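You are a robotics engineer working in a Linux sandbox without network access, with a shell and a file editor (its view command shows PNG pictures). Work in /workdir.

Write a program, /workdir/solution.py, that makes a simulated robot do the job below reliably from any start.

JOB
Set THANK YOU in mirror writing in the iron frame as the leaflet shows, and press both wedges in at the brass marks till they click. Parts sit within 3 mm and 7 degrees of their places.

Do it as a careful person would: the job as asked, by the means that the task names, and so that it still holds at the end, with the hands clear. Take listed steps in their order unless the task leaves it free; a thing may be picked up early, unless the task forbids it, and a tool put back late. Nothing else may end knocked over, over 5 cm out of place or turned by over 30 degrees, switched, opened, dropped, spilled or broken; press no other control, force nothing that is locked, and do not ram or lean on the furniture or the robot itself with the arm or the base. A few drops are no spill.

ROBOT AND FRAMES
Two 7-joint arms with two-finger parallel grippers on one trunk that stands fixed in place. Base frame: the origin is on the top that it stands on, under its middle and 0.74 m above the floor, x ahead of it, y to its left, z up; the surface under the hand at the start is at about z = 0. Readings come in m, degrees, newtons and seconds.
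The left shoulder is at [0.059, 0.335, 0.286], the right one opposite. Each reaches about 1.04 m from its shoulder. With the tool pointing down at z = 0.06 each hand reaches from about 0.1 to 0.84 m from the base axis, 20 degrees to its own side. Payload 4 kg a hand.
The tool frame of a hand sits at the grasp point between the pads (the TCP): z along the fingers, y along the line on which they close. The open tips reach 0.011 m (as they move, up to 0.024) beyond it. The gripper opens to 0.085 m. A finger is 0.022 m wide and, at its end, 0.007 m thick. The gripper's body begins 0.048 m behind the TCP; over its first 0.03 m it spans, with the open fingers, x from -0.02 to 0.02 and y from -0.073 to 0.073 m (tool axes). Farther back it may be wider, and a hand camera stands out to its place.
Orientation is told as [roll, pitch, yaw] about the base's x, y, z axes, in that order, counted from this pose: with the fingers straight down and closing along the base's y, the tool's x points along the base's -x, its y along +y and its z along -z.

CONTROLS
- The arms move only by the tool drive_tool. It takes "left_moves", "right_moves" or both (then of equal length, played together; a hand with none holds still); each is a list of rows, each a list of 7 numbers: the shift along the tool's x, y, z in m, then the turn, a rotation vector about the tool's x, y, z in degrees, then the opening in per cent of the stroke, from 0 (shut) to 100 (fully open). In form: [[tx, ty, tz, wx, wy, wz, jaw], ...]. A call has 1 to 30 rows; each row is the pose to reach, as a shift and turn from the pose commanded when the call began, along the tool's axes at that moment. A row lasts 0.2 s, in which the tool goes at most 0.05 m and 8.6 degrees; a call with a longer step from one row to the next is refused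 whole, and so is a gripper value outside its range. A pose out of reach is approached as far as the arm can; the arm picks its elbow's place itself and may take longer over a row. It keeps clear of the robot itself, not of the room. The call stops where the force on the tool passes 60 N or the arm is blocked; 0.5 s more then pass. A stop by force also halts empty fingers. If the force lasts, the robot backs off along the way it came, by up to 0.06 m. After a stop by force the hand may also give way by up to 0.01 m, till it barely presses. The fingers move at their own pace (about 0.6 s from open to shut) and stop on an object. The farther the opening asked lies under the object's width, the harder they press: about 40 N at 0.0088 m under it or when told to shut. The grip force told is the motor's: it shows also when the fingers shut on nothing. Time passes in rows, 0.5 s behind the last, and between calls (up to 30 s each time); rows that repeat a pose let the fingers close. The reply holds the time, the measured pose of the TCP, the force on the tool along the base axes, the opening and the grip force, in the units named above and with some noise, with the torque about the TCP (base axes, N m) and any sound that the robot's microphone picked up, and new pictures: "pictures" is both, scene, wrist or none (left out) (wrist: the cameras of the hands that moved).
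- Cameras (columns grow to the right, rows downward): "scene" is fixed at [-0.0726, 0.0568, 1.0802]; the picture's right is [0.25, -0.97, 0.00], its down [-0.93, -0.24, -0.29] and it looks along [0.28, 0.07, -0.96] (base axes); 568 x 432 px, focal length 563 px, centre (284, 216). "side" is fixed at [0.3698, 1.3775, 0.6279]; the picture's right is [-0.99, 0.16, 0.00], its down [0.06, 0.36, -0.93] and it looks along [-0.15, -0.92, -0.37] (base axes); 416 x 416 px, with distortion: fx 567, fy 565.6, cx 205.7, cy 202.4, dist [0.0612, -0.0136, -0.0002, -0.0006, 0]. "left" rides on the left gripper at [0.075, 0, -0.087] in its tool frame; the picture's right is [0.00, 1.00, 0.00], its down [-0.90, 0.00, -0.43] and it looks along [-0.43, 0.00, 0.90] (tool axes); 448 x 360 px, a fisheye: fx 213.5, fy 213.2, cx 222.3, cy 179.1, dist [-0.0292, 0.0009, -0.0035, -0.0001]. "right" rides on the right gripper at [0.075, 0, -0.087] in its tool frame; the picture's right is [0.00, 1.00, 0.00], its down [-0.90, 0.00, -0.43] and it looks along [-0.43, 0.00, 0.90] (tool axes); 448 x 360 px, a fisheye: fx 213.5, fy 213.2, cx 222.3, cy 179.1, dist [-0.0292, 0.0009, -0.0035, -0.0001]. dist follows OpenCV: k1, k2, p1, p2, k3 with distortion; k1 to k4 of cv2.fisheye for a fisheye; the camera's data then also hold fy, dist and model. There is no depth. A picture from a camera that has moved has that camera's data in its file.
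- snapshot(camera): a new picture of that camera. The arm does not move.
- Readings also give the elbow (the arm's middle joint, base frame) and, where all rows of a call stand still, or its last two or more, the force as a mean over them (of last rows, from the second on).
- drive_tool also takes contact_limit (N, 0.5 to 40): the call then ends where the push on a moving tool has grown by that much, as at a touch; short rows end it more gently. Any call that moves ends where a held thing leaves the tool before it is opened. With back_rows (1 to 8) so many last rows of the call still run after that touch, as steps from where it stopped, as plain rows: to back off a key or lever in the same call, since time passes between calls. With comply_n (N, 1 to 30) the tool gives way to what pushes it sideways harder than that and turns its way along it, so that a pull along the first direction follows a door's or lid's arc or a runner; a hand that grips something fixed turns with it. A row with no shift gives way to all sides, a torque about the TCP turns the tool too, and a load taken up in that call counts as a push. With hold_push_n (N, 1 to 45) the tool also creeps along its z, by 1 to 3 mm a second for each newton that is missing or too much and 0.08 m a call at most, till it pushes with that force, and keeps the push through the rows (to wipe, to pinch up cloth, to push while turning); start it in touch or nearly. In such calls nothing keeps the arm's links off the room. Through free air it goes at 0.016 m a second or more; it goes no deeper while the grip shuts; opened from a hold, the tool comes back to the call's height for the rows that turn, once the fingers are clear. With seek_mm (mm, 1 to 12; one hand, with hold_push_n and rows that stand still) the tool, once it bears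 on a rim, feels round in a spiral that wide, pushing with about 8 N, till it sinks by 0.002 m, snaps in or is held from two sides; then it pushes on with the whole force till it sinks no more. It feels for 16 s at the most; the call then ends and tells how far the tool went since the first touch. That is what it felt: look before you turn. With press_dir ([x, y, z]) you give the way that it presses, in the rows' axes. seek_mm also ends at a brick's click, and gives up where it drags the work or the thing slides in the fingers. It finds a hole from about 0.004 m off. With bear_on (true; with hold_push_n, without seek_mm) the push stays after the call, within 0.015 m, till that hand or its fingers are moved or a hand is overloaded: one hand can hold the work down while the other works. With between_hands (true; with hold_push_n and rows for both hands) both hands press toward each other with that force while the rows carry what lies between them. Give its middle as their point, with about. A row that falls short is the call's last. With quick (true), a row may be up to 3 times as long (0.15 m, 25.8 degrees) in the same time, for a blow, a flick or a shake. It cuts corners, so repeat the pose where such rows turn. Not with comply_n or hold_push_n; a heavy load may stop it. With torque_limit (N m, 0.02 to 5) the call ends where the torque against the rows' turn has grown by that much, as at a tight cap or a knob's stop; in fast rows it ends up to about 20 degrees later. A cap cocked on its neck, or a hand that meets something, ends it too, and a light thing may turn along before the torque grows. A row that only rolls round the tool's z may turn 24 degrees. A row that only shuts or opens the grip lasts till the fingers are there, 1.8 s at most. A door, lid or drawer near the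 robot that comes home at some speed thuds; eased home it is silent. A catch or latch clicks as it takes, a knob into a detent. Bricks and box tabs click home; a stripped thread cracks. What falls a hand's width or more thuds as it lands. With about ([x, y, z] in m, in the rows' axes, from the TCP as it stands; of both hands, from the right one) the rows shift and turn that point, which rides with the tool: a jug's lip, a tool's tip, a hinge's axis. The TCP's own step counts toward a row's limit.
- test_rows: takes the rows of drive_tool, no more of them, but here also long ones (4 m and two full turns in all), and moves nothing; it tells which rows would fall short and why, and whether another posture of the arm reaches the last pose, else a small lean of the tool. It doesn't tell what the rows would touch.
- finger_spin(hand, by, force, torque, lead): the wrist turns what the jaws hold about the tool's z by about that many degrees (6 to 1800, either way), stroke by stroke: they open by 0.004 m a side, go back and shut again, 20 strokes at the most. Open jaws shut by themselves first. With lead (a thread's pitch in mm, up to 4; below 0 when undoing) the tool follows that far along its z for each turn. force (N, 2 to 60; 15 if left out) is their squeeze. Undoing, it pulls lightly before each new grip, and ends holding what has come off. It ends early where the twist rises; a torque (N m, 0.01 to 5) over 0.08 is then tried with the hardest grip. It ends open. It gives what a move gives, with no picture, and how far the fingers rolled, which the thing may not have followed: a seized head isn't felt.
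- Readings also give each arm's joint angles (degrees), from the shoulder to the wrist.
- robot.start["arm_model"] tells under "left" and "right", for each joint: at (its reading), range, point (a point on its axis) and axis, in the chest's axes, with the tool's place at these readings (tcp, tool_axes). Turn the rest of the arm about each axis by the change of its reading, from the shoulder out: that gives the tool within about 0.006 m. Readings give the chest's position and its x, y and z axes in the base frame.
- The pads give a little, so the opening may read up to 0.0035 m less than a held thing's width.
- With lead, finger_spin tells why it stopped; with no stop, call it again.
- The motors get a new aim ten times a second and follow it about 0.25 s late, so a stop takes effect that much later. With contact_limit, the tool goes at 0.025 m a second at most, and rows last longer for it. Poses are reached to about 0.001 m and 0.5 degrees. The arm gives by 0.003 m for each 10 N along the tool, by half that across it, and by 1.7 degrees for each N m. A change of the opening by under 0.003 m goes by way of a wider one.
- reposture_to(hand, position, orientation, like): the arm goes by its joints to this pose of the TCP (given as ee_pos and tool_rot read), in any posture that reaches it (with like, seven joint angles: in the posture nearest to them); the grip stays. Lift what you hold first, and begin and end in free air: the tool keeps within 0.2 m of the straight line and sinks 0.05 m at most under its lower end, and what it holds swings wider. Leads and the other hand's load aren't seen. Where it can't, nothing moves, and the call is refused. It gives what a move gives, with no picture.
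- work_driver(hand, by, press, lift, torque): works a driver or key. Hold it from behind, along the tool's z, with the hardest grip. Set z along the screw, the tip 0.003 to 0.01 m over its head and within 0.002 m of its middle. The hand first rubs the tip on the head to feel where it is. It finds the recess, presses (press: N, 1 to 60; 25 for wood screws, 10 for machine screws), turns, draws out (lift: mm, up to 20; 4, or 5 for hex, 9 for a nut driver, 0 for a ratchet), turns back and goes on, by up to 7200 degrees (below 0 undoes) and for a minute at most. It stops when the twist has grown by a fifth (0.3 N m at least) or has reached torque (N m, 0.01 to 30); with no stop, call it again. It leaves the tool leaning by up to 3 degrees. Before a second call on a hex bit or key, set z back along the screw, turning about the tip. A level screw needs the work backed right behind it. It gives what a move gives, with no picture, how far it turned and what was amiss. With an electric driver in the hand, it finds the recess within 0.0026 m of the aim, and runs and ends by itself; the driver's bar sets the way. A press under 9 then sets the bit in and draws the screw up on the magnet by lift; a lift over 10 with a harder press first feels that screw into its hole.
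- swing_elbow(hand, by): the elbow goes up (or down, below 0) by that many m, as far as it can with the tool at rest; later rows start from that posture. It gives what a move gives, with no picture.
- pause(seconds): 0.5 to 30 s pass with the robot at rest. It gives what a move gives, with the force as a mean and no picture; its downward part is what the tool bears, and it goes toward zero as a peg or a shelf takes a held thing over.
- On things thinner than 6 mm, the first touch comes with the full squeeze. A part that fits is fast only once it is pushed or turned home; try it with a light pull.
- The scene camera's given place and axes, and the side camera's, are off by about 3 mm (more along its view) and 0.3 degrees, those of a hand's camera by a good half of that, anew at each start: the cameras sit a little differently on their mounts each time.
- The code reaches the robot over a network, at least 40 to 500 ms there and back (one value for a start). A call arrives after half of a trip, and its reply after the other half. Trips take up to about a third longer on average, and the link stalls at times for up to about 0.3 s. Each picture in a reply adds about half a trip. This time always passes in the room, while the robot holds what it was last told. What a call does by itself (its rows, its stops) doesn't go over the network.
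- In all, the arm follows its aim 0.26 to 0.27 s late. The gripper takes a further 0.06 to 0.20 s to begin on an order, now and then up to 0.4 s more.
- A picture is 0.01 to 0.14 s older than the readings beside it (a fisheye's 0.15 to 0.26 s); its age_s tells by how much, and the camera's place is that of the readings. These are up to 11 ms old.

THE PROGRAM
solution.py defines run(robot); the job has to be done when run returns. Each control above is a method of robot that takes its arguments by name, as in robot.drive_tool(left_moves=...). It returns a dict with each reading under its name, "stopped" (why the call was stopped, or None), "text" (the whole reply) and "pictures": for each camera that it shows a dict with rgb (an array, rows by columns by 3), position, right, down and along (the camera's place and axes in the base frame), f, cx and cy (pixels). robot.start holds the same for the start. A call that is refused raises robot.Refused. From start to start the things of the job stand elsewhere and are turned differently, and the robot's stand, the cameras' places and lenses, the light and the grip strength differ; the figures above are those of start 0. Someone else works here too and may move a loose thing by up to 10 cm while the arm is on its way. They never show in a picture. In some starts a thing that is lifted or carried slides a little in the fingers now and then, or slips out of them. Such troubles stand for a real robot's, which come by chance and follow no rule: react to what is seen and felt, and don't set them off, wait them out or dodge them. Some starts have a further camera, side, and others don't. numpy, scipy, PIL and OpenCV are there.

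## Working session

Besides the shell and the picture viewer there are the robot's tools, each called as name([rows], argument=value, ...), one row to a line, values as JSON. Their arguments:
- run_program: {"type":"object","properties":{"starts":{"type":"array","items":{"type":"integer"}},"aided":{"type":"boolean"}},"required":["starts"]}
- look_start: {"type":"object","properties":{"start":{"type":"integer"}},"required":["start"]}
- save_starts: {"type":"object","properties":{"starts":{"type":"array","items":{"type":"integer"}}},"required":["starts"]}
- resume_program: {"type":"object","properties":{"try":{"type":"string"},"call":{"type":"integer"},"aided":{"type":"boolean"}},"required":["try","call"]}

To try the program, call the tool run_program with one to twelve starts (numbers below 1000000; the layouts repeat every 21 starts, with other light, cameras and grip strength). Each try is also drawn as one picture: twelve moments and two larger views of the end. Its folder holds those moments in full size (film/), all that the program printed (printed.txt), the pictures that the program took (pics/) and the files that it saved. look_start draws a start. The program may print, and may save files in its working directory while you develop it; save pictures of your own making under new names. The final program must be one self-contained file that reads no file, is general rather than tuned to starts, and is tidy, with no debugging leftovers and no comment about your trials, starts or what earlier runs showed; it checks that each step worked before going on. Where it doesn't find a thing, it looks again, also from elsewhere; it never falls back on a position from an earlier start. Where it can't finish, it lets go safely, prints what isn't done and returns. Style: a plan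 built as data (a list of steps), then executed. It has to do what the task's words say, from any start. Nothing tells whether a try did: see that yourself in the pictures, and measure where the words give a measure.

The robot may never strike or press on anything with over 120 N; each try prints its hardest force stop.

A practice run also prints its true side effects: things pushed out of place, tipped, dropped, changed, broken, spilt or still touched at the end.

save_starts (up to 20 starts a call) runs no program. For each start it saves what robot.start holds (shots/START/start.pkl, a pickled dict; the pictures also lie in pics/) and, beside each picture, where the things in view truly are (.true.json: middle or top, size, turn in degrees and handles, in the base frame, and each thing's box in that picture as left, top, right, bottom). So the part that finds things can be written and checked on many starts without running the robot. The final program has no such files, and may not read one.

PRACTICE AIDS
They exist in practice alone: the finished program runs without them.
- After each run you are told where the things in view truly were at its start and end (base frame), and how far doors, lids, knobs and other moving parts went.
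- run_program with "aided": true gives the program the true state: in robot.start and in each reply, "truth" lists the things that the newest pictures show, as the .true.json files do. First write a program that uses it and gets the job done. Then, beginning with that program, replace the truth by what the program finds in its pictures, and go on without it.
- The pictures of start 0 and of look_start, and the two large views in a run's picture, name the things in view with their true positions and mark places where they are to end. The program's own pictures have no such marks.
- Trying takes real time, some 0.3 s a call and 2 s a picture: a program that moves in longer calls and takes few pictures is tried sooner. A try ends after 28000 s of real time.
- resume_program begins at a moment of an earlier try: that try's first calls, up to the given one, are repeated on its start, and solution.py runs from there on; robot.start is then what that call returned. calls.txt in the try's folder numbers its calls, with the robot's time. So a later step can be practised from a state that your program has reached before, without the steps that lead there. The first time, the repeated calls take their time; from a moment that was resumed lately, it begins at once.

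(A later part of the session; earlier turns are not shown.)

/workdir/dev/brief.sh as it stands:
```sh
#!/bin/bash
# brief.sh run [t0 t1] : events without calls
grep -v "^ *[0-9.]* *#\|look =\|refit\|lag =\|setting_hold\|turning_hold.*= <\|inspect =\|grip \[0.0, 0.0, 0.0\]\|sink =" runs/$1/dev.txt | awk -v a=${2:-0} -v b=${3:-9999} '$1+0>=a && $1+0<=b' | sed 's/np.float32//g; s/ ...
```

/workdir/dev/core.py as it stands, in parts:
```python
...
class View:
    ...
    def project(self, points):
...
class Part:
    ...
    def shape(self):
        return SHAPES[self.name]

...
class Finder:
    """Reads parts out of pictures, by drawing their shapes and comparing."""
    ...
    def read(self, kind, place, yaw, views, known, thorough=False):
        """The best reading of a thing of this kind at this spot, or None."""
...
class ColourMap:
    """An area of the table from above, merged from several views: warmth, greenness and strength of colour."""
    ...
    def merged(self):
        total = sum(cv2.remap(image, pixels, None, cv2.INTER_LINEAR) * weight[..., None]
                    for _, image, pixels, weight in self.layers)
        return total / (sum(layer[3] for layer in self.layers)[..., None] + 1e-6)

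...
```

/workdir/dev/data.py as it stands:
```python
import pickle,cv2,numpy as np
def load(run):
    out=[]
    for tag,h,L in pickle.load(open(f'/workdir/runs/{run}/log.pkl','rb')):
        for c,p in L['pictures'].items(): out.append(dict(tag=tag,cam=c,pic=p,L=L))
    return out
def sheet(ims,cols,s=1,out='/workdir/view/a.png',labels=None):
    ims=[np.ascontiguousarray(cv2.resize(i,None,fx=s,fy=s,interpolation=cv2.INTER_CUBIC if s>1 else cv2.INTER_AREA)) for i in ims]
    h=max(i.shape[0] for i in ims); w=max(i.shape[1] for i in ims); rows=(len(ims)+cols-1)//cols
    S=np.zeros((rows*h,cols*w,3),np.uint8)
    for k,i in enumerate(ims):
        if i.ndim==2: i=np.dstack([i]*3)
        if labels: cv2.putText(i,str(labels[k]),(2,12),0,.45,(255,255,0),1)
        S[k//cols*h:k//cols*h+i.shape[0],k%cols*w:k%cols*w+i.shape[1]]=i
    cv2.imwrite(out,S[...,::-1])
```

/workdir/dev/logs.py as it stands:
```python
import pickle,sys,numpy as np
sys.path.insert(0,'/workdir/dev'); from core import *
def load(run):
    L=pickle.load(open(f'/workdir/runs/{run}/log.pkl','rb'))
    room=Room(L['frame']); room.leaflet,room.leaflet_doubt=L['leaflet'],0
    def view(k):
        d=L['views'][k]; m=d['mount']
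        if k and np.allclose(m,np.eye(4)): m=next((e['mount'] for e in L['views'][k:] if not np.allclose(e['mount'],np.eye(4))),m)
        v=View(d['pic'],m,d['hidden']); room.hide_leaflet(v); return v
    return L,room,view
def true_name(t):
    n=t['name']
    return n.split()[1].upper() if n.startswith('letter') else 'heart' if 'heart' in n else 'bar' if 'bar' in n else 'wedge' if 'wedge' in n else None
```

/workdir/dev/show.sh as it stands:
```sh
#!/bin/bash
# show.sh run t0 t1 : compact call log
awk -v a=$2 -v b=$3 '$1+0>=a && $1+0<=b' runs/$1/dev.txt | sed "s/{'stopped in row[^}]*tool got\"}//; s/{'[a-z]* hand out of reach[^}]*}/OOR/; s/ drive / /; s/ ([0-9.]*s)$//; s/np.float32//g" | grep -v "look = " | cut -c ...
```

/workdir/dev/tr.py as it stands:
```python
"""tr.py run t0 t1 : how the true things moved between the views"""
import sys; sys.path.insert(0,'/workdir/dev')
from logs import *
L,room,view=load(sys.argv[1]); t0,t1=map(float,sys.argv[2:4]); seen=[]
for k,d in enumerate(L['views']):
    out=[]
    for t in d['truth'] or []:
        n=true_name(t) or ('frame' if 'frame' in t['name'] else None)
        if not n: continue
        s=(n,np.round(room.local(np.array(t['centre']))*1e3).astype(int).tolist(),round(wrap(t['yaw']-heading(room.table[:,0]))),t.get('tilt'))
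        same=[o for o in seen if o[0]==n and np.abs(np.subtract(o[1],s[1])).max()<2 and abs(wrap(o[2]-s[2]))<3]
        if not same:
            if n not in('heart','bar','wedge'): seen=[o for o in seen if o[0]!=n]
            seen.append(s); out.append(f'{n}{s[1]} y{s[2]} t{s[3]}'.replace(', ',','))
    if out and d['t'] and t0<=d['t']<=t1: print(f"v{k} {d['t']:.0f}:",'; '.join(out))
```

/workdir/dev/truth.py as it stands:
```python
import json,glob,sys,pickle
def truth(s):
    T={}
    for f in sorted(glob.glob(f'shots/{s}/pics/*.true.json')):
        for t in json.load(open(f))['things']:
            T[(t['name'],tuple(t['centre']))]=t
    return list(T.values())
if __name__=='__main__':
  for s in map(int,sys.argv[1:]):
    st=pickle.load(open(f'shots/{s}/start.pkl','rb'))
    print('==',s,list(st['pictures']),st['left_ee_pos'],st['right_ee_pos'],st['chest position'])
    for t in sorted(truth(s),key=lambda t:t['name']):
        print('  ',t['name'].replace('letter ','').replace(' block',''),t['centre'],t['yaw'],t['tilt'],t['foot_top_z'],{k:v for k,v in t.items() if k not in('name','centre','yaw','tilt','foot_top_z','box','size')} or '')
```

```bash
cd /workdir && python - <<'E'
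import pickle,numpy as np
for s in range(0,26):
    S=pickle.load(open(f'shots/{s}/start.pkl','rb'))
    print(s,np.round(S['left_joint angles']).astype(int).tolist(),np.round(S['right_joint angles']).astype(int).tolist())
print([j['range'] for j in S['arm_model']['left']['joints']] if 'joints' in S['arm_model']['left'] else S['arm_model']['left'])
E
grep " r " runs/022_start44/dev.txt | head -4 | sed 's/ w85.* q/ q/'; cat dev/dry.py dev/dryall.sh
```

```text
0 [-9, 24, 30, 81, -12, 79, -141] [52, 26, 3, 78, -1, 76, 131]
1 [22, 22, -17, 70, 6, 88, 142] [39, 32, 67, 87, -29, 81, -151]
2 [27, 13, -16, 86, 3, 82, 138] [16, 34, 57, 80, -28, 81, -139]
3 [30, 26, -24, 87, 11, 70, 124] [-58, 41, -96, 100, 41, 86, 137]
4 [36, 43, 0, 47, 0, 90, 144] [8, 4, 27, 95, -2, 82, -160]
5 [-9, 7, 27, 94, -3, 80, -143] [53, 24, 5, 70, -2, 86, 132]
6 [-56, 36, -90, 97, 36, 85, 142] [0, 22, -38, 90, 14, 73, 140]
7 [48, 22, 3, 88, -1, 70, 136] [-10, 20, 30, 83, -10, 79, -140]
8 [34, 40, -1, 42, 0, 98, 146] [32, 25, 70, 81, -23, 90, -144]
9 [39, 48, -2, 31, 1, 102, 141] [18, 11, 51, 96, -9, 77, -146]
10 [45, 22, -5, 73, 2, 85, 130] [20, 20, 58, 83, -17, 86, -142]
11 [12, 29, 47, 83, -21, 77, -144] [41, 18, -4, 82, 1, 80, 135]
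12 [20, 36, -22, 53, 13, 93, 143] [26, 18, 60, 97, -16, 74, -143]
13 [46, 28, -7, 78, 3, 75, 126] [-22, 16, 20, 86, -5, 78, -138]
14 [29, 41, -13, 52, 8, 88, 141] [12, 23, 50, 82, -17, 83, -142]
15 [49, 23, 1, 70, 0, 86, 132] [-7, 30, 37, 79, -18, 77, -136]
16 [17, 37, -26, 59, 15, 87, 141] [111, -32, 67, 104, 29, 90, 132]
17 [40, 26, -12, 85, 6, 70, 127] [-1, 22, 38, 92, -14, 71, -138]
18 [19, 34, -20, 52, 12, 95, 145] [31, 32, 66, 88, -29, 79, -143]
19 [31, 18, 61, 96, -16, 76, -147] [46, 21, 0, 82, 0, 77, 134]
20 [24, 39, -20, 51, 13, 92, 141] [40, 26, 76, 91, -25, 83, -142]
21 [3, 10, 29, 95, -5, 77, -153] [49, 24, 0, 81, 0, 75, 131]
22 [27, 39, -15, 48, 9, 94, 142] [122, -30, 75, 99, 29, 90, 131]
23 [17, 27, -26, 84, 12, 72, 136] [47, 28, 80, 96, -28, 80, -142]
24 [22, 37, -19, 54, 11, 91, 143] [26, 21, 61, 92, -19, 78, -143]
25 [37, 43, 2, 38, -1, 98, 144] [14, 17, 49, 94, -13, 75, -142]
{'at': [36.82, 43.34, 1.54, 38.48, -1.07, 98.2, 144.15], 'range': [[-175.0, 175.0], [-126.0, 126.0], [-175.0, 175.0], [2.0, 145.0], [-175.0, 175.0], [-117.0, 117.0], [-175.0, 175.0]], 'point': [[0.06, 0.33, -0.1283], [0.0632, 0.3343, 0.0], [0.1826, 0.2529, 0.1531], [0.2945, 0.1612, 0.306], [0.458, 0.0352, 0.3355], [0.5429, -0.0264, 0.3506], [0.5428, -0.0265, 0.1832]], 'axis': [[0.0, 0.0, -1.0], [0.5993, 0.8005, 0.0], [0.5494, -0.4113, 0.7273], [0.5834, 0.812, 0.0184], [0.8023, -0.5797, 0.1425], [0.5857, 0.8106, 0.0], [-0.0001, 0.0001, -1.0]], 'slides': [False, False, False, False, False, False, False], 'tcp': [0.5427, -0.0265, 0.0411], 'tool_axes': [[-1.0, 0.0, 0.0001], [0.0, 1.0, 0.0001], [-0.0001, 0.0001, -1.0]]}
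   5.1     #1 swing r n0 c [197.9, -64.7, 293.5] q[-36,17,-49,95,14,74,164]
  12.0     #2 drive r n30 c [257.6, -305.6, 554.8] q[-56,-7,-13,69,-3,99,12]
  13.2     #3 drive r n2 c [250.2, -319.5, 566.9] q[-61,-8,-15,68,-4,100,4]
  65.9     #27 drive r n19 c [-50.3, 14.2, 93.0] q[-82,-54,-103,116,-46,57,-60]
"""kinematic dry run: true places stand in for the pictures; tests the planning only"""
import sys,time,pickle,traceback,os; sys.path.insert(0,'/workdir/dev'); os.chdir('/workdir')
import core as C
from core import *
from truth import truth
from geo import work
def nm(t):
    n=t['name']; return n[7].upper() if n.startswith('letter') else 'heart' if 'heart' in n else 'bar' if 'bar' in n else 'wedge' if 'wedge' in n else None
def true_parts(s,room,rng):
    out=[]; T={}
    for q in (s,s+21,s-21):
        if 0<=q<=25 and q==s:
            for t in truth(q):
                if nm(t): T[nm(t),round(t['centre'][0],2),round(t['centre'][1],2)]=t
    for t in T.values():
        n=nm(t); S=SHAPES[n]; c=np.array(t['centre'],float); h=t['foot_top_z'][1]-t['foot_top_z'][0]; R=turn(Z,t['yaw'])
        if t['tilt']>=87:
            ax=np.argmin(np.abs(2*S.half[:2]-h)); R=R@turn(Y if ax==0 else X,rng.choice([-90,90]))
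            out.append(Part(n,resting(S,pose(c,R),room.level(c)),.1,True,1))
        elif t['tilt']>2:
            best=None
            for a in range(0,360,5):
              for yaw in (range(0,360,5) if t['tilt']>45 else [t['yaw']]):
                Q=turn(turn(Z,a)@X,t['tilt'])@turn(Z,yaw); F=pose(c,Q)
                gaps=np.sort([clearance(F,[(np.eye(4),S.half)],[o])[0] for o in room.ground()])
                e=abs(2*np.abs(Q[2])@S.half-h)+np.abs(gaps).sum()+1e-4*abs(wrap(heading(Q[:,0])-t['yaw']))
                if best is None or e<best[0]: best=e,F
            out.append(Part(n,best[1],.1,False,1))
        else: out.append(Part(n,resting(S,pose(c,R),room.level(c)),.1,True,1))
    return out
class Fake:
    class Refused(Exception): pass
    def __init__(s,start):
        s.start=start; s.R={k:v for k,v in start.items()}; s.t=0; s.job=None; s.bumps=[]
    def joints(s,h,T):
        j=joints_for(h,T)[0]; sg=1 if h=='left' else -1
        s.R[h+'_joint angles']=[0,j[1],0,j[2],0,j[4],sg*j[5]]
        s.R[h+'_elbow']=SHOULDERS[h]+UPPER_ARM*Rotation.from_euler('ZY',j[:2],degrees=True).apply(Z)
    def drive_tool(s,contact_limit=None,**k):
        h='left' if 'left_moves' in k else 'right'; rows=k[h+'_moves']; shop=s.job.shop; arm=shop.arms[h=='right']; T0=arm.pose; prev=T0; stop=None
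        assert 1<=len(rows)<=30
        for r in rows:
            T=T0@pose(r[:3],Rotation.from_rotvec(r[3:6],degrees=True).as_matrix()); d,a=apart(prev,T)
            assert d<=.05 and a<=8.6,(d,a)
            if contact_limit and arm.load and clearance(T,[(arm.grip,arm.load.shape.half)],shop.room.ground())[0]<0: stop='touch'; break
            if not contact_limit and not s.setting:
                world=(shop.room.ground()+shop.room.fittings())+[p.box for p in s.parts if p is not s.held]
                g=clearance(T,arm.boxes(),world)[0]
                if g<-1.5*MM and arm.width>4*MM and len(rows)>1: 
                    k=np.argmin([clearance(T,arm.boxes(),[w])[0] for w in world]); b=np.argmin([clearance(T,[x],[world[k]])[0] for x in arm.boxes()])
                    s.bumps.append(f"{g*1e3:.0f}:box{b}:obs{k-len((shop.room.ground()+shop.room.fittings()))}:"+'/'.join(f.name for f in traceback.extract_stack()[-7:-3]))
            prev=T; s.t+=.2
        s.t+=.8
        s.R[h+'_ee_pos']=prev[:3,3]; s.R[h+'_tool_rot']=Rotation.from_matrix(prev[:3,:3]@FINGERS_DOWN).as_euler('xyz',degrees=True); s.joints(h,prev)
        w=rows[-1][6]/100*STROKE
        if w<1e-3 and s.held is None and not s.setting:
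            dist=lambda p:np.linalg.norm(np.maximum(np.abs(carry(inverse(p.pose)@prev,(0,0,.024)))-p.shape.half,0)); near=min(s.parts,key=dist)
            if dist(near)<.01: s.held=near; s.rel=inverse(prev)@near.pose; s.fresh=True
        if s.held is not None:
            if arm.load and s.fresh: s.rel=arm.grip.copy(); s.fresh=False
            s.held.pose=prev@s.rel
            if w<1e-3: w=2*s.held.shape.half[np.abs(s.rel[1,:3]).argmax()]
            else:
                p=s.held; p.pose=resting(p.shape,p.pose,shop.room.level(p.place)); p.flat=True; s.held=None
        s.R[h+'_width']=w; s.R['stopped']=stop
        return dict(s.R)
    def swing_elbow(s,hand,by): s.joints(hand,s.job.shop.arms[hand=='right'].pose); return dict(s.R)
def dry(st,seed=0,verbose=False):
    start=pickle.load(open(f'shots/{st}/start.pkl','rb')); F=Fake(start); F.held=None; F.setting=False
    job=F.job=Job(F,build_plan()); shop=job.shop; o,U,V=work(st); shop.room=room=Room(pose(o,np.column_stack([U,V,Z])))
    L=[t for t in truth(st) if 'leaflet' in t['name']]
    room.leaflet=pose(np.array([*L[0]['centre'][:2],0]),turn(Z,L[0]['yaw']))@pose((0,-.098,0)) if L else room.frame@pose((0,.177,0)); room.leaflet_doubt=0
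    F.parts=true_parts(st,room,np.random.default_rng(seed)); log=[]; flips=[]
    def say(*a):
        log.append(' '.join(map(str,a)))
        if verbose: print(*a)
    C.print=say
    class Fi:
        def read(s,kind,place,yaw,views,known,thorough=False):
            p=min(F.parts,key=lambda p:np.linalg.norm(p.place-place)); return replace(p,pose=p.pose.copy())
        def refit(s,part,view,known): return replace(part,misfit=.1)
        def discover(s,colours,views,known): return [replace(p,pose=p.pose.copy()) for p in F.parts if all(np.linalg.norm(p.place-k.place)>.008 for k in known)]
    shop.finder=Fi()
    class Vw:
        def __init__(s,arm): s.eye=carry(arm.pose,arm.lens)
    def look(self): F.t+=1; return Vw(self)
    Arm.look=look; room.hide_leaflet=lambda v:None; room.locate_leaflet=lambda v:True; shop.check_grip=lambda *a:None
    shop.calibrate=lambda arm:(room.frame,[]); shop.follow_frame=lambda v:None; C.ColourMap=lambda *a:None; job.press_bar=job.press_wedge=lambda s:None; Arm.rest=lambda s:None
    pd=shop.put_down; th=shop.turning_hold
    def thold(part):
        h=th(part)
        if verbose: print('  hold',part.name,np.round(room.local(part.place),3),'up',np.round(part.pose[2,:3],1),'signdir',np.round(part.pose[:3,2]@room.frame[:3,:3],1),h and (h.arm.hand,round(h.width*1e3),round(h.gap*1e3),h.skew,np.round(h.tool[:3,2],2),np.round(h.tool[:3,3]*1e3),'rest',np.round(h.goal[2,:3])))
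        return h
    shop.turning_hold=thold
    def put(goal,*a):
        r=pd(goal,*a); flips.append(shop.parts[-1].name); 
        if verbose: print('  put',shop.parts[-1].name,np.round(room.local(goal[:3,3]),3),'tilt',round(shop.parts[-1].tilt))
        if len(flips)>14 or flips[-7:]==flips[-1:]*7: raise RuntimeError('loop '+' '.join(flips))
        return r
    shop.put_down=put
    def setter(step,goal):
        shop.bring(goal,40*MM); arm=shop.arm; F.setting=True
        arm.move(goal@inverse(arm.grip)); g=clearance(arm.pose,hand_boxes(arm.width+4*MM),room.fittings())[0]
        if g<0: say('tight',step,round(g*1e3,1))
        part=shop.let_go(2*MM); F.setting=False; return part
    for a in ('set_block','close_row','set_bar','set_wedge'): setattr(job,a,setter)
    t=time.time(); ok=True
    try:
        shop.park(min(shop.arms,key=lambda arm:np.linalg.norm(arm.pose[:3,3]-SHOULDERS[arm.hand]))); shop.survey()
        job.work(); ok=len(job.done)==14; job.end()
    except Exception as e: ok=False; log.append(traceback.format_exc()[-(900 if verbose else 200):])
    print(st,'OK ' if ok else 'BAD',len(F.parts),f'sim {F.t:.0f} cpu {time.time()-t:.0f}','flips',' '.join(flips),'bumps',F.bumps[-2:],*['\n     '+l for l in dict.fromkeys(log)][:5],flush=True)
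    return job,F
if __name__=='__main__':
    a=[x for x in sys.argv[1:] if x.isdigit()]
    for st in (map(int,a) if a else range(21)): dry(st,int(os.environ.get('SEED',0)),'v' in sys.argv)
cd /workdir; python dev/build.py || exit; export OMP_NUM_THREADS=1 OPENBLAS_NUM_THREADS=1
timeout 570 python dev/dry.py 0 1 2 3 4 5 6 7 8 9 10 > /tmp/a.txt 2>&1 & timeout 570 python dev/dry.py 11 12 13 14 15 16 17 18 19 20 >/tmp/b.txt 2>&1; wait; cat /tmp/a.txt /tmp/b.txt | grep -v '^  *File\|\^\^\|~~\|^$' | cut -c1-200
```

```bash
cd /workdir && bash dev/brief.sh 022_start46 385 770 170 | grep -v "locate\|park" | cut -c1-165; python dev/tr.py 022_start46 385 770 | cut -c1-150
```

```text
 387.7   read block thorough [49, 50] <H [120.7, -4.9, 20.5] yaw105.6 t0 m0.09 l2.84>
 387.7 > take <T [-73.1, -130.0, 12.5] yaw152.4 t90 m0.04 l0.37> <left w20 g6 a[0.0, 0.97, 0.26] p[0.0, -17.0, -5.0] ->[-165.0, -5.0, 21.5]>
 402.8 > put_down [-165.0, -5.0, 21.5]
 404.9 !! A at 0, 30 mm: the block has slipped out of the fingers
 404.9 > recover
 406.7 !! A at 0, 30 mm: the left hand did not get to its goal (stopped in row 1 (left hand): the held thing left the tool; the commanded pose is now the measured on
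 406.7 > recover
 408.8 > carry_out A at 0, 30 mm
 408.8 > take <E [-122.8, -124.0, 12.5] yaw-166.0 t90 m0.03 l0.95> <left w20 g6 a[0.0, 0.97, 0.26] p[0.0, -19.0, -5.0] ->[-165.0, -5.0, 21.5]>
 421.1 > put_down [-165.0, -5.0, 21.5]
 431.6   let_go = <E [-165.3, -4.6, 21.3] yaw-149.9 t90 m0.00 l0.00>
 433.8   read block  [54] <O [-166.2, -3.9, 20.5] yaw-150.2 t180 m0.15 l1.61>
 433.8 > inspect <E [-165.3, -4.6, 21.3] yaw-149.9 t90 m0.00 l0.00>
 442.9   read block thorough [55, 56] <U [-165.3, -4.9, 21.5] yaw-149.5 t90 m0.11 l0.61>
 442.9 > take <U [-165.3, -4.9, 21.5] yaw-149.5 t90 m0.11 l0.61> <left w21 g6 a[0.0, 0.87, -0.5] p[-0.0, -20.0, 16.0] ->[-150.0, -170.0, 11.5]>
 459.7 > put_down [-150.0, -170.0, 11.5]
 473.3   let_go = <U [-149.7, -169.9, 11.8] yaw120.0 t0 m0.00 l0.00>
 475.6   read block  [59] <U [-149.1, -169.5, 11.5] yaw120.7 t0 m0.10 l3.09>
 475.6 > survey
 511.5   discover = [<heart [182.0, -62.4, 20.5] yaw-145.6 t0 m0.06 l2.06> <heart [-34.5, -172.7, 11.5] yaw-15.5 t0 m0.06 l1.88> <O [-137.1, -38.1, 20.5] yaw91.4 t18
 511.5 > inspect <O [-137.1, -38.1, 20.5] yaw91.4 t180 m0.16 l2.33>
 535.2   read block thorough [68, 69] <T [-137.7, -39.7, 21.5] yaw-178.1 t90 m0.03 l1.74>
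 535.2 > take <T [-137.7, -39.7, 21.5] yaw-178.1 t90 m0.03 l1.74> <right w20 g6 a[0.0, 1.0, 0.0] p[0.0, -26.0, 4.0] ->[-180.0, 70.0, 21.5]>
 554.1 > put_down [-180.0, 70.0, 21.5]
 558.2   grip [-2.0, 0.0, 3.1] [0.0, 1.6, 0.0]
 565.9   let_go = <T [-179.9, 69.9, 20.1] yaw-104.8 t90 m0.00 l0.00>
 568.3   read block  [72] <O [-182.7, 71.1, 20.5] yaw-105.1 t180 m0.06 l4.99>
 568.3 > inspect <T [-179.9, 69.9, 20.1] yaw-104.8 t90 m0.00 l0.00>
 577.8   read block thorough [73, 74] <T [-180.9, 70.4, 21.5] yaw-106.8 t90 m0.04 l1.49>
 577.8 > take <T [-180.9, 70.4, 21.5] yaw-106.8 t90 m0.04 l1.49> <right w20 g6 a[0.0, 0.87, -0.5] p[0.0, -20.0, 11.0] ->[-105.0, 25.0, 20.5]>
 595.0 > put_down [-105.0, 25.0, 20.5]
 607.7   let_go = <T [-105.2, 24.7, 21.4] yaw-104.3 t0 m0.00 l0.00>
 610.1   read block  [77] <T [-105.9, 24.8, 20.5] yaw-105.1 t0 m0.05 l6.29>
 610.1 > survey
 646.4   discover = [<heart [182.0, -63.2, 20.5] yaw-144.6 t0 m0.07 l1.30> <heart [-35.1, -172.1, 11.5] yaw-16.5 t0 m0.07 l1.82> <T [-105.5, 24.6, 20.5] yaw-104.9 t0
 646.4 > search_type
 675.8   discover = []
 675.8   discover = [<wedge [-11.0, 75.4, 13.5] yaw-143.9 t90 m0.41 l0.78> <wedge [-5.1, 75.6, 23.0] yaw65.4 t0 m0.24 l0.49>]
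 675.8 !! A at 0, 30 mm: no A is to be found
 675.8 > recover
 680.3 > carry_out A at 0, 30 mm
 684.8   misplaced = []
 684.8 > survey
 719.2   discover = [<heart [182.1, -62.9, 20.5] yaw-145.2 t0 m0.06 l1.50> <heart [-34.9, -171.7, 11.5] yaw-14.0 t0 m0.04 l4.12> <H [120.7, -4.6, 20.5] yaw105.0 t0 m
 719.2 > take <A [191.2, -134.9, 11.5] yaw90.2 t0 m0.11 l1.08> <right w25 g6 a[0.0, 0.0, -1.0] p[4.0, 0.0, 26.0] ->[-0.3, 29.9, 25.5]>
 743.6   read block  [92, 93, 94, 95, 96] <A [190.9, -134.7, 11.5] yaw90.1 t0 m0.11 l1.41>
v52 414: T[-138,-40,22] y-178 t90
v53 424: U[-165,-6,66] y-150 t89
v54 434: U[-165,-5,22] y-150 t90
v58 465: U[-150,-171,58] y120 t0
v59 476: U[-149,-170,12] y120 t0
v71 558: T[-178,70,65] y-105 t89
v72 568: T[-180,70,22] y-105 t90
v76 600: T[-105,26,66] y-106 t1
v77 610: T[-106,24,21] y-105 t0
v97 761: A[1,28,64] y0 t1
```

```bash
cd /workdir && bash dev/show.sh 022_start46 848 868 140 | sed 's/ q\[.*//';  python dev/tr.py 022_start46 848 890 | cut -c1-150; bash dev/show.sh 022_start46 1116 1135 140 | sed 's/ q\[.*//'; python dev/tr.py 022_start46 1116 1260 | cut -c1-150; bash dev/show.sh 022_start55 220 241 140 | sed 's/ q\[.*//'; python dev/tr.py 022_start55 215 260
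```

```text
 851.8     #482 r n27 c [253.4, -367.9, 566.9] w85.0 F[-0.1, -1.0, -0.3]  
 856.7     #483 l n21 c [-201.1, -149.0, 83.8] w85.1 F[0.1, -0.1, 0.1]  
 857.8   refit v105 <bar [-233.2, -166.2, 7.0] yaw-99.1 t0 m0.08 l0.94>
 857.8   read bar  [92, 93, 94, 95, 105] <bar [-233.1, -166.5, 7.0] yaw-99.1 t0 m0.11 l0.77>
 860.1     #486 l n3 c [-209.6, -149.4, 59.3] w28.7 F[-0.6, 1.1, -0.6]  
 861.7     #487 l n5 c4 [-218.7, -147.0, 35.4] w28.7 F[-0.2, 0.2, -0.4]  
 862.6     #488 l n2 c4 [-220.2, -146.8, 32.2] w28.7 F[-0.3, -0.8, 0.3]  
 863.8     #489 l n1 c [-217.5, -148.1, 35.9] w0.1 F[1.5, 0.2, 7.3]  
 865.4     #490 l n1 c [-217.7, -148.0, 36.3] w28.9 F[0.1, -0.7, 0.2]  
 866.8     #491 l n4 c [-202.7, -149.1, 77.8] w28.9 F[-0.8, -0.5, 0.2]  
 866.8 !! bar at 0, 11 mm: the fingers shut to 0 mm on the bar
 866.8 > recover
v106 881: bar[-236,-166,7] y80 t0
1117.8     #642 r n7 c [253.5, -364.1, 569.6] w85.4 F[0.4, -0.4, 0.5]  
1123.3     #643 l n24 c [-208.8, -170.4, 80.7] w28.7 F[0.4, -0.2, 0.4]  
1124.4   refit v126 <bar [-236.9, -166.4, 7.0] yaw-98.8 t0 m0.09 l1.20>
1125.8     #646 l n3 c [-216.0, -169.1, 58.0] w28.7 F[0.1, -0.2, -0.2]  
1127.4     #647 l n5 c4 [-225.9, -168.8, 35.7] w28.7 F[-0.5, -0.8, 1.0]  
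1128.6     #648 l n3 c4 [-228.1, -166.9, 31.3] w28.7 F[-1.0, 0.4, 0.5]  
1129.8     #649 l n1 c [-224.6, -168.3, 36.1] w0.1 F[3.2, -1.6, 8.6]  
1131.4     #650 l n1 c [-224.7, -168.1, 36.3] w28.7 F[0.6, -0.4, -0.6]  
1133.5     #651 l n4 c [-210.1, -170.2, 76.4] w28.7 F[0.0, -1.0, 0.9]  
1133.5 !! bar at 0, -26 mm: the fingers shut to 0 mm on the bar
1133.5 > recover
v127 1139: bar[-226,-168,6] y81 t90
v133 1173: bar[-135,-7,62] y77 t80
v134 1182: bar[-134,-6,15] y77 t90
v138 1209: bar[-135,-5,106] y-118 t90
v139 1219: bar[-135,-5,64] y-96 t90
 221.7     #124 r n12 c [-309.7, 18.7, 90.1] w84.9 F[-0.3, -0.3, 0.1]  
 222.8   refit v26 <H [-308.9, 16.7, 11.5] yaw109.8 t0 m0.19 l1.23>
 222.8   read block  [13, 14, 15, 16, 26] <H [-308.8, 16.4, 11.5] yaw109.9 t0 m0.17 l1.39>
 224.5     #127 r n3 c [-310.0, 20.3, 67.3] w37.6 F[0.3, -0.1, -1.4]  
 226.4     #128 r n6 c4 [-310.2, 19.2, 42.9] w37.6 F[0.6, 0.8, 1.5]  
 227.6     #129 r n3 c4 [-309.5, 20.6, 36.6] w37.6 F[-0.0, -0.7, 0.1]  
 228.8     #130 r n1 c [-309.6, 20.6, 36.6] w0.1 F[0.5, 0.1, 0.4]  
 230.1     #131 r n1 c [-309.6, 20.6, 36.6] w36.6 F[-0.1, -0.3, 0.3]  
 231.5     #132 r n4 c [-310.6, 20.4, 92.9] w36.6 F[-0.1, 0.4, -0.5]  
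 231.5 !! H at 23, 30 mm: the fingers shut to 0 mm on the block
 231.5 > recover
 232.6 > carry_out H at 23, 30 mm
 232.6 > inspect <H [-308.9, 16.7, 11.5] yaw109.8 t0 m0.19 l0.00>
 234.3     #134 r n5 c [-309.1, -4.5, 88.9] w85.3 F[0.1, -0.2, 0.3]  
 235.4   refit v27 <H [-308.5, 16.5, 11.5] yaw106.0 t0 m49.84 l0.00>
 235.4 > search [-308.9, 16.7, 11.5]
 239.2     #137 r n14 c [-262.8, -10.1, 145.1] w85.3 F[-0.3, 0.4, 0.2]  
 240.3   discover = [<H [-375.0, 79.1, 11.5] yaw-70.3 t0 m0.11 l3.39>]
 240.3 !! H at 23, 30 mm: the block is not as it was seen
 240.3 > recover
v25 218: A[1,30,26] y0 t0
v27 235: H[-374,80,12] y-70 t0
v30 257: H[21,30,67] y0 t1
```

```bash
cd /workdir && grep "discover" runs/022_start46/dev.txt | head -1 | tr '<' '\n' | cut -c1-80; cat > dev/t_map.py <<'E'
import sys; sys.path.insert(0,'/workdir/dev')
from logs import *
from data import sheet
import re
r=sys.argv[1]; L,room,view=load(r); ks=list(range(int(sys.argv[2]),int(sys.argv[3])+1)); views=[view(k) for k in ks]
cm=ColourMap(views,room,TABLE); m=cm.merged()
im=np.clip(np.dstack([m[...,0]*200+40,m[...,2]*200,-m[...,1]*200+40]),0,255).astype(np.uint8)[::-1]
p=room.at(float(sys.argv[4])*MM,float(sys.argv[5])*MM,0.012); crops=[]
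for k,v in zip(ks,views):
    u=v.project(p).round().astype(int); rgb=L['views'][k]['pic']['rgb']
    if 25<u[0]<423 and 25<u[1]<335: crops.append(cv2.resize((rgb*(0.5+0.5*v.valid[...,None])).astype(np.uint8)[u[1]-25:u[1]+25,u[0]-25:u[0]+25],None,fx=4,fy=4)); cv2.putText(crops[-1],str(k),(2,14),0,.5,(255,255,0))
W=max(im.shape[1]*2,200*len(crops)); S=np.zeros((im.shape[0]*2+200,W,3),np.uint8); S[:im.shape[0]*2,:im.shape[1]*2]=cv2.resize(im,None,fx=2,fy=2)
for i,c in enumerate(crops): S[-200:,200*i:200*i+200]=c
cv2.imwrite('/workdir/view/a.png',S[...,::-1])
F=Finder(room)
print(F.read('block',p,0,views,[]).misfit)
E
grep "look = " runs/022_start46/dev.txt | awk '$1>475 && $1<512 {print $1,$4}' | tr '\n' ' '; python dev/t_map.py 022_start46 60 67 191 -135
```

```text
 178.7   discover = [
heart [181.9, -62.3, 20.5] yaw-142.4 t0 m0.09 l0.97> 
O [31.4, -128.2, 11.5] yaw61.0 t180 m0.08 l4.89> 
heart [-35.1, -172.6, 11.5] yaw-15.1 t0 m0.05 l2.75> 
O [-123.3, -122.6, 11.5] yaw105.6 t180 m0.09 l4.76> 
O [-72.6, -128.6, 11.5] yaw153.0 t180 m0.12 l3.53> 
N [137.0, 70.5, 20.5] yaw119.6 t0 m0.17 l0.60> 
K [-244.2, -67.1, 20.5] yaw35.1 t0 m0.16 l1.29> 
E [-245.6, -5.7, 20.5] yaw-1.4 t0 m0.23 l1.02> 
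R [244.7, -64.9, 20.5] yaw2.0 t0 m0.18 l0.96> 
O [-95.6, -26.2, 20.5] yaw25.1 t0 m0.13 l1.22> 
wedge [-8.1, 81.5, 23.0] yaw-145.1 t0 m0.09 l1.08> 
wedge [-116.3, 85.8, 23.0] yaw97.1 t0 m0.07 l1.94> 
bar [272.1, 87.2, 16.0] yaw-49.5 t0 m0.09 l0.13> 
Y [20.3, -187.4, 11.5] yaw-125.4 t0 m0.10 l1.80> 
bar [-233.1, -166.4, 7.0] yaw-98.9 t0 m0.06 l1.11>] (16.1s)
475.6 v59 481.6 v60 484.8 v61 488.8 v62 498.5 v63 501.7 v64 504.9 v65 508.5 v66 511.5 v67 0.112336695
```

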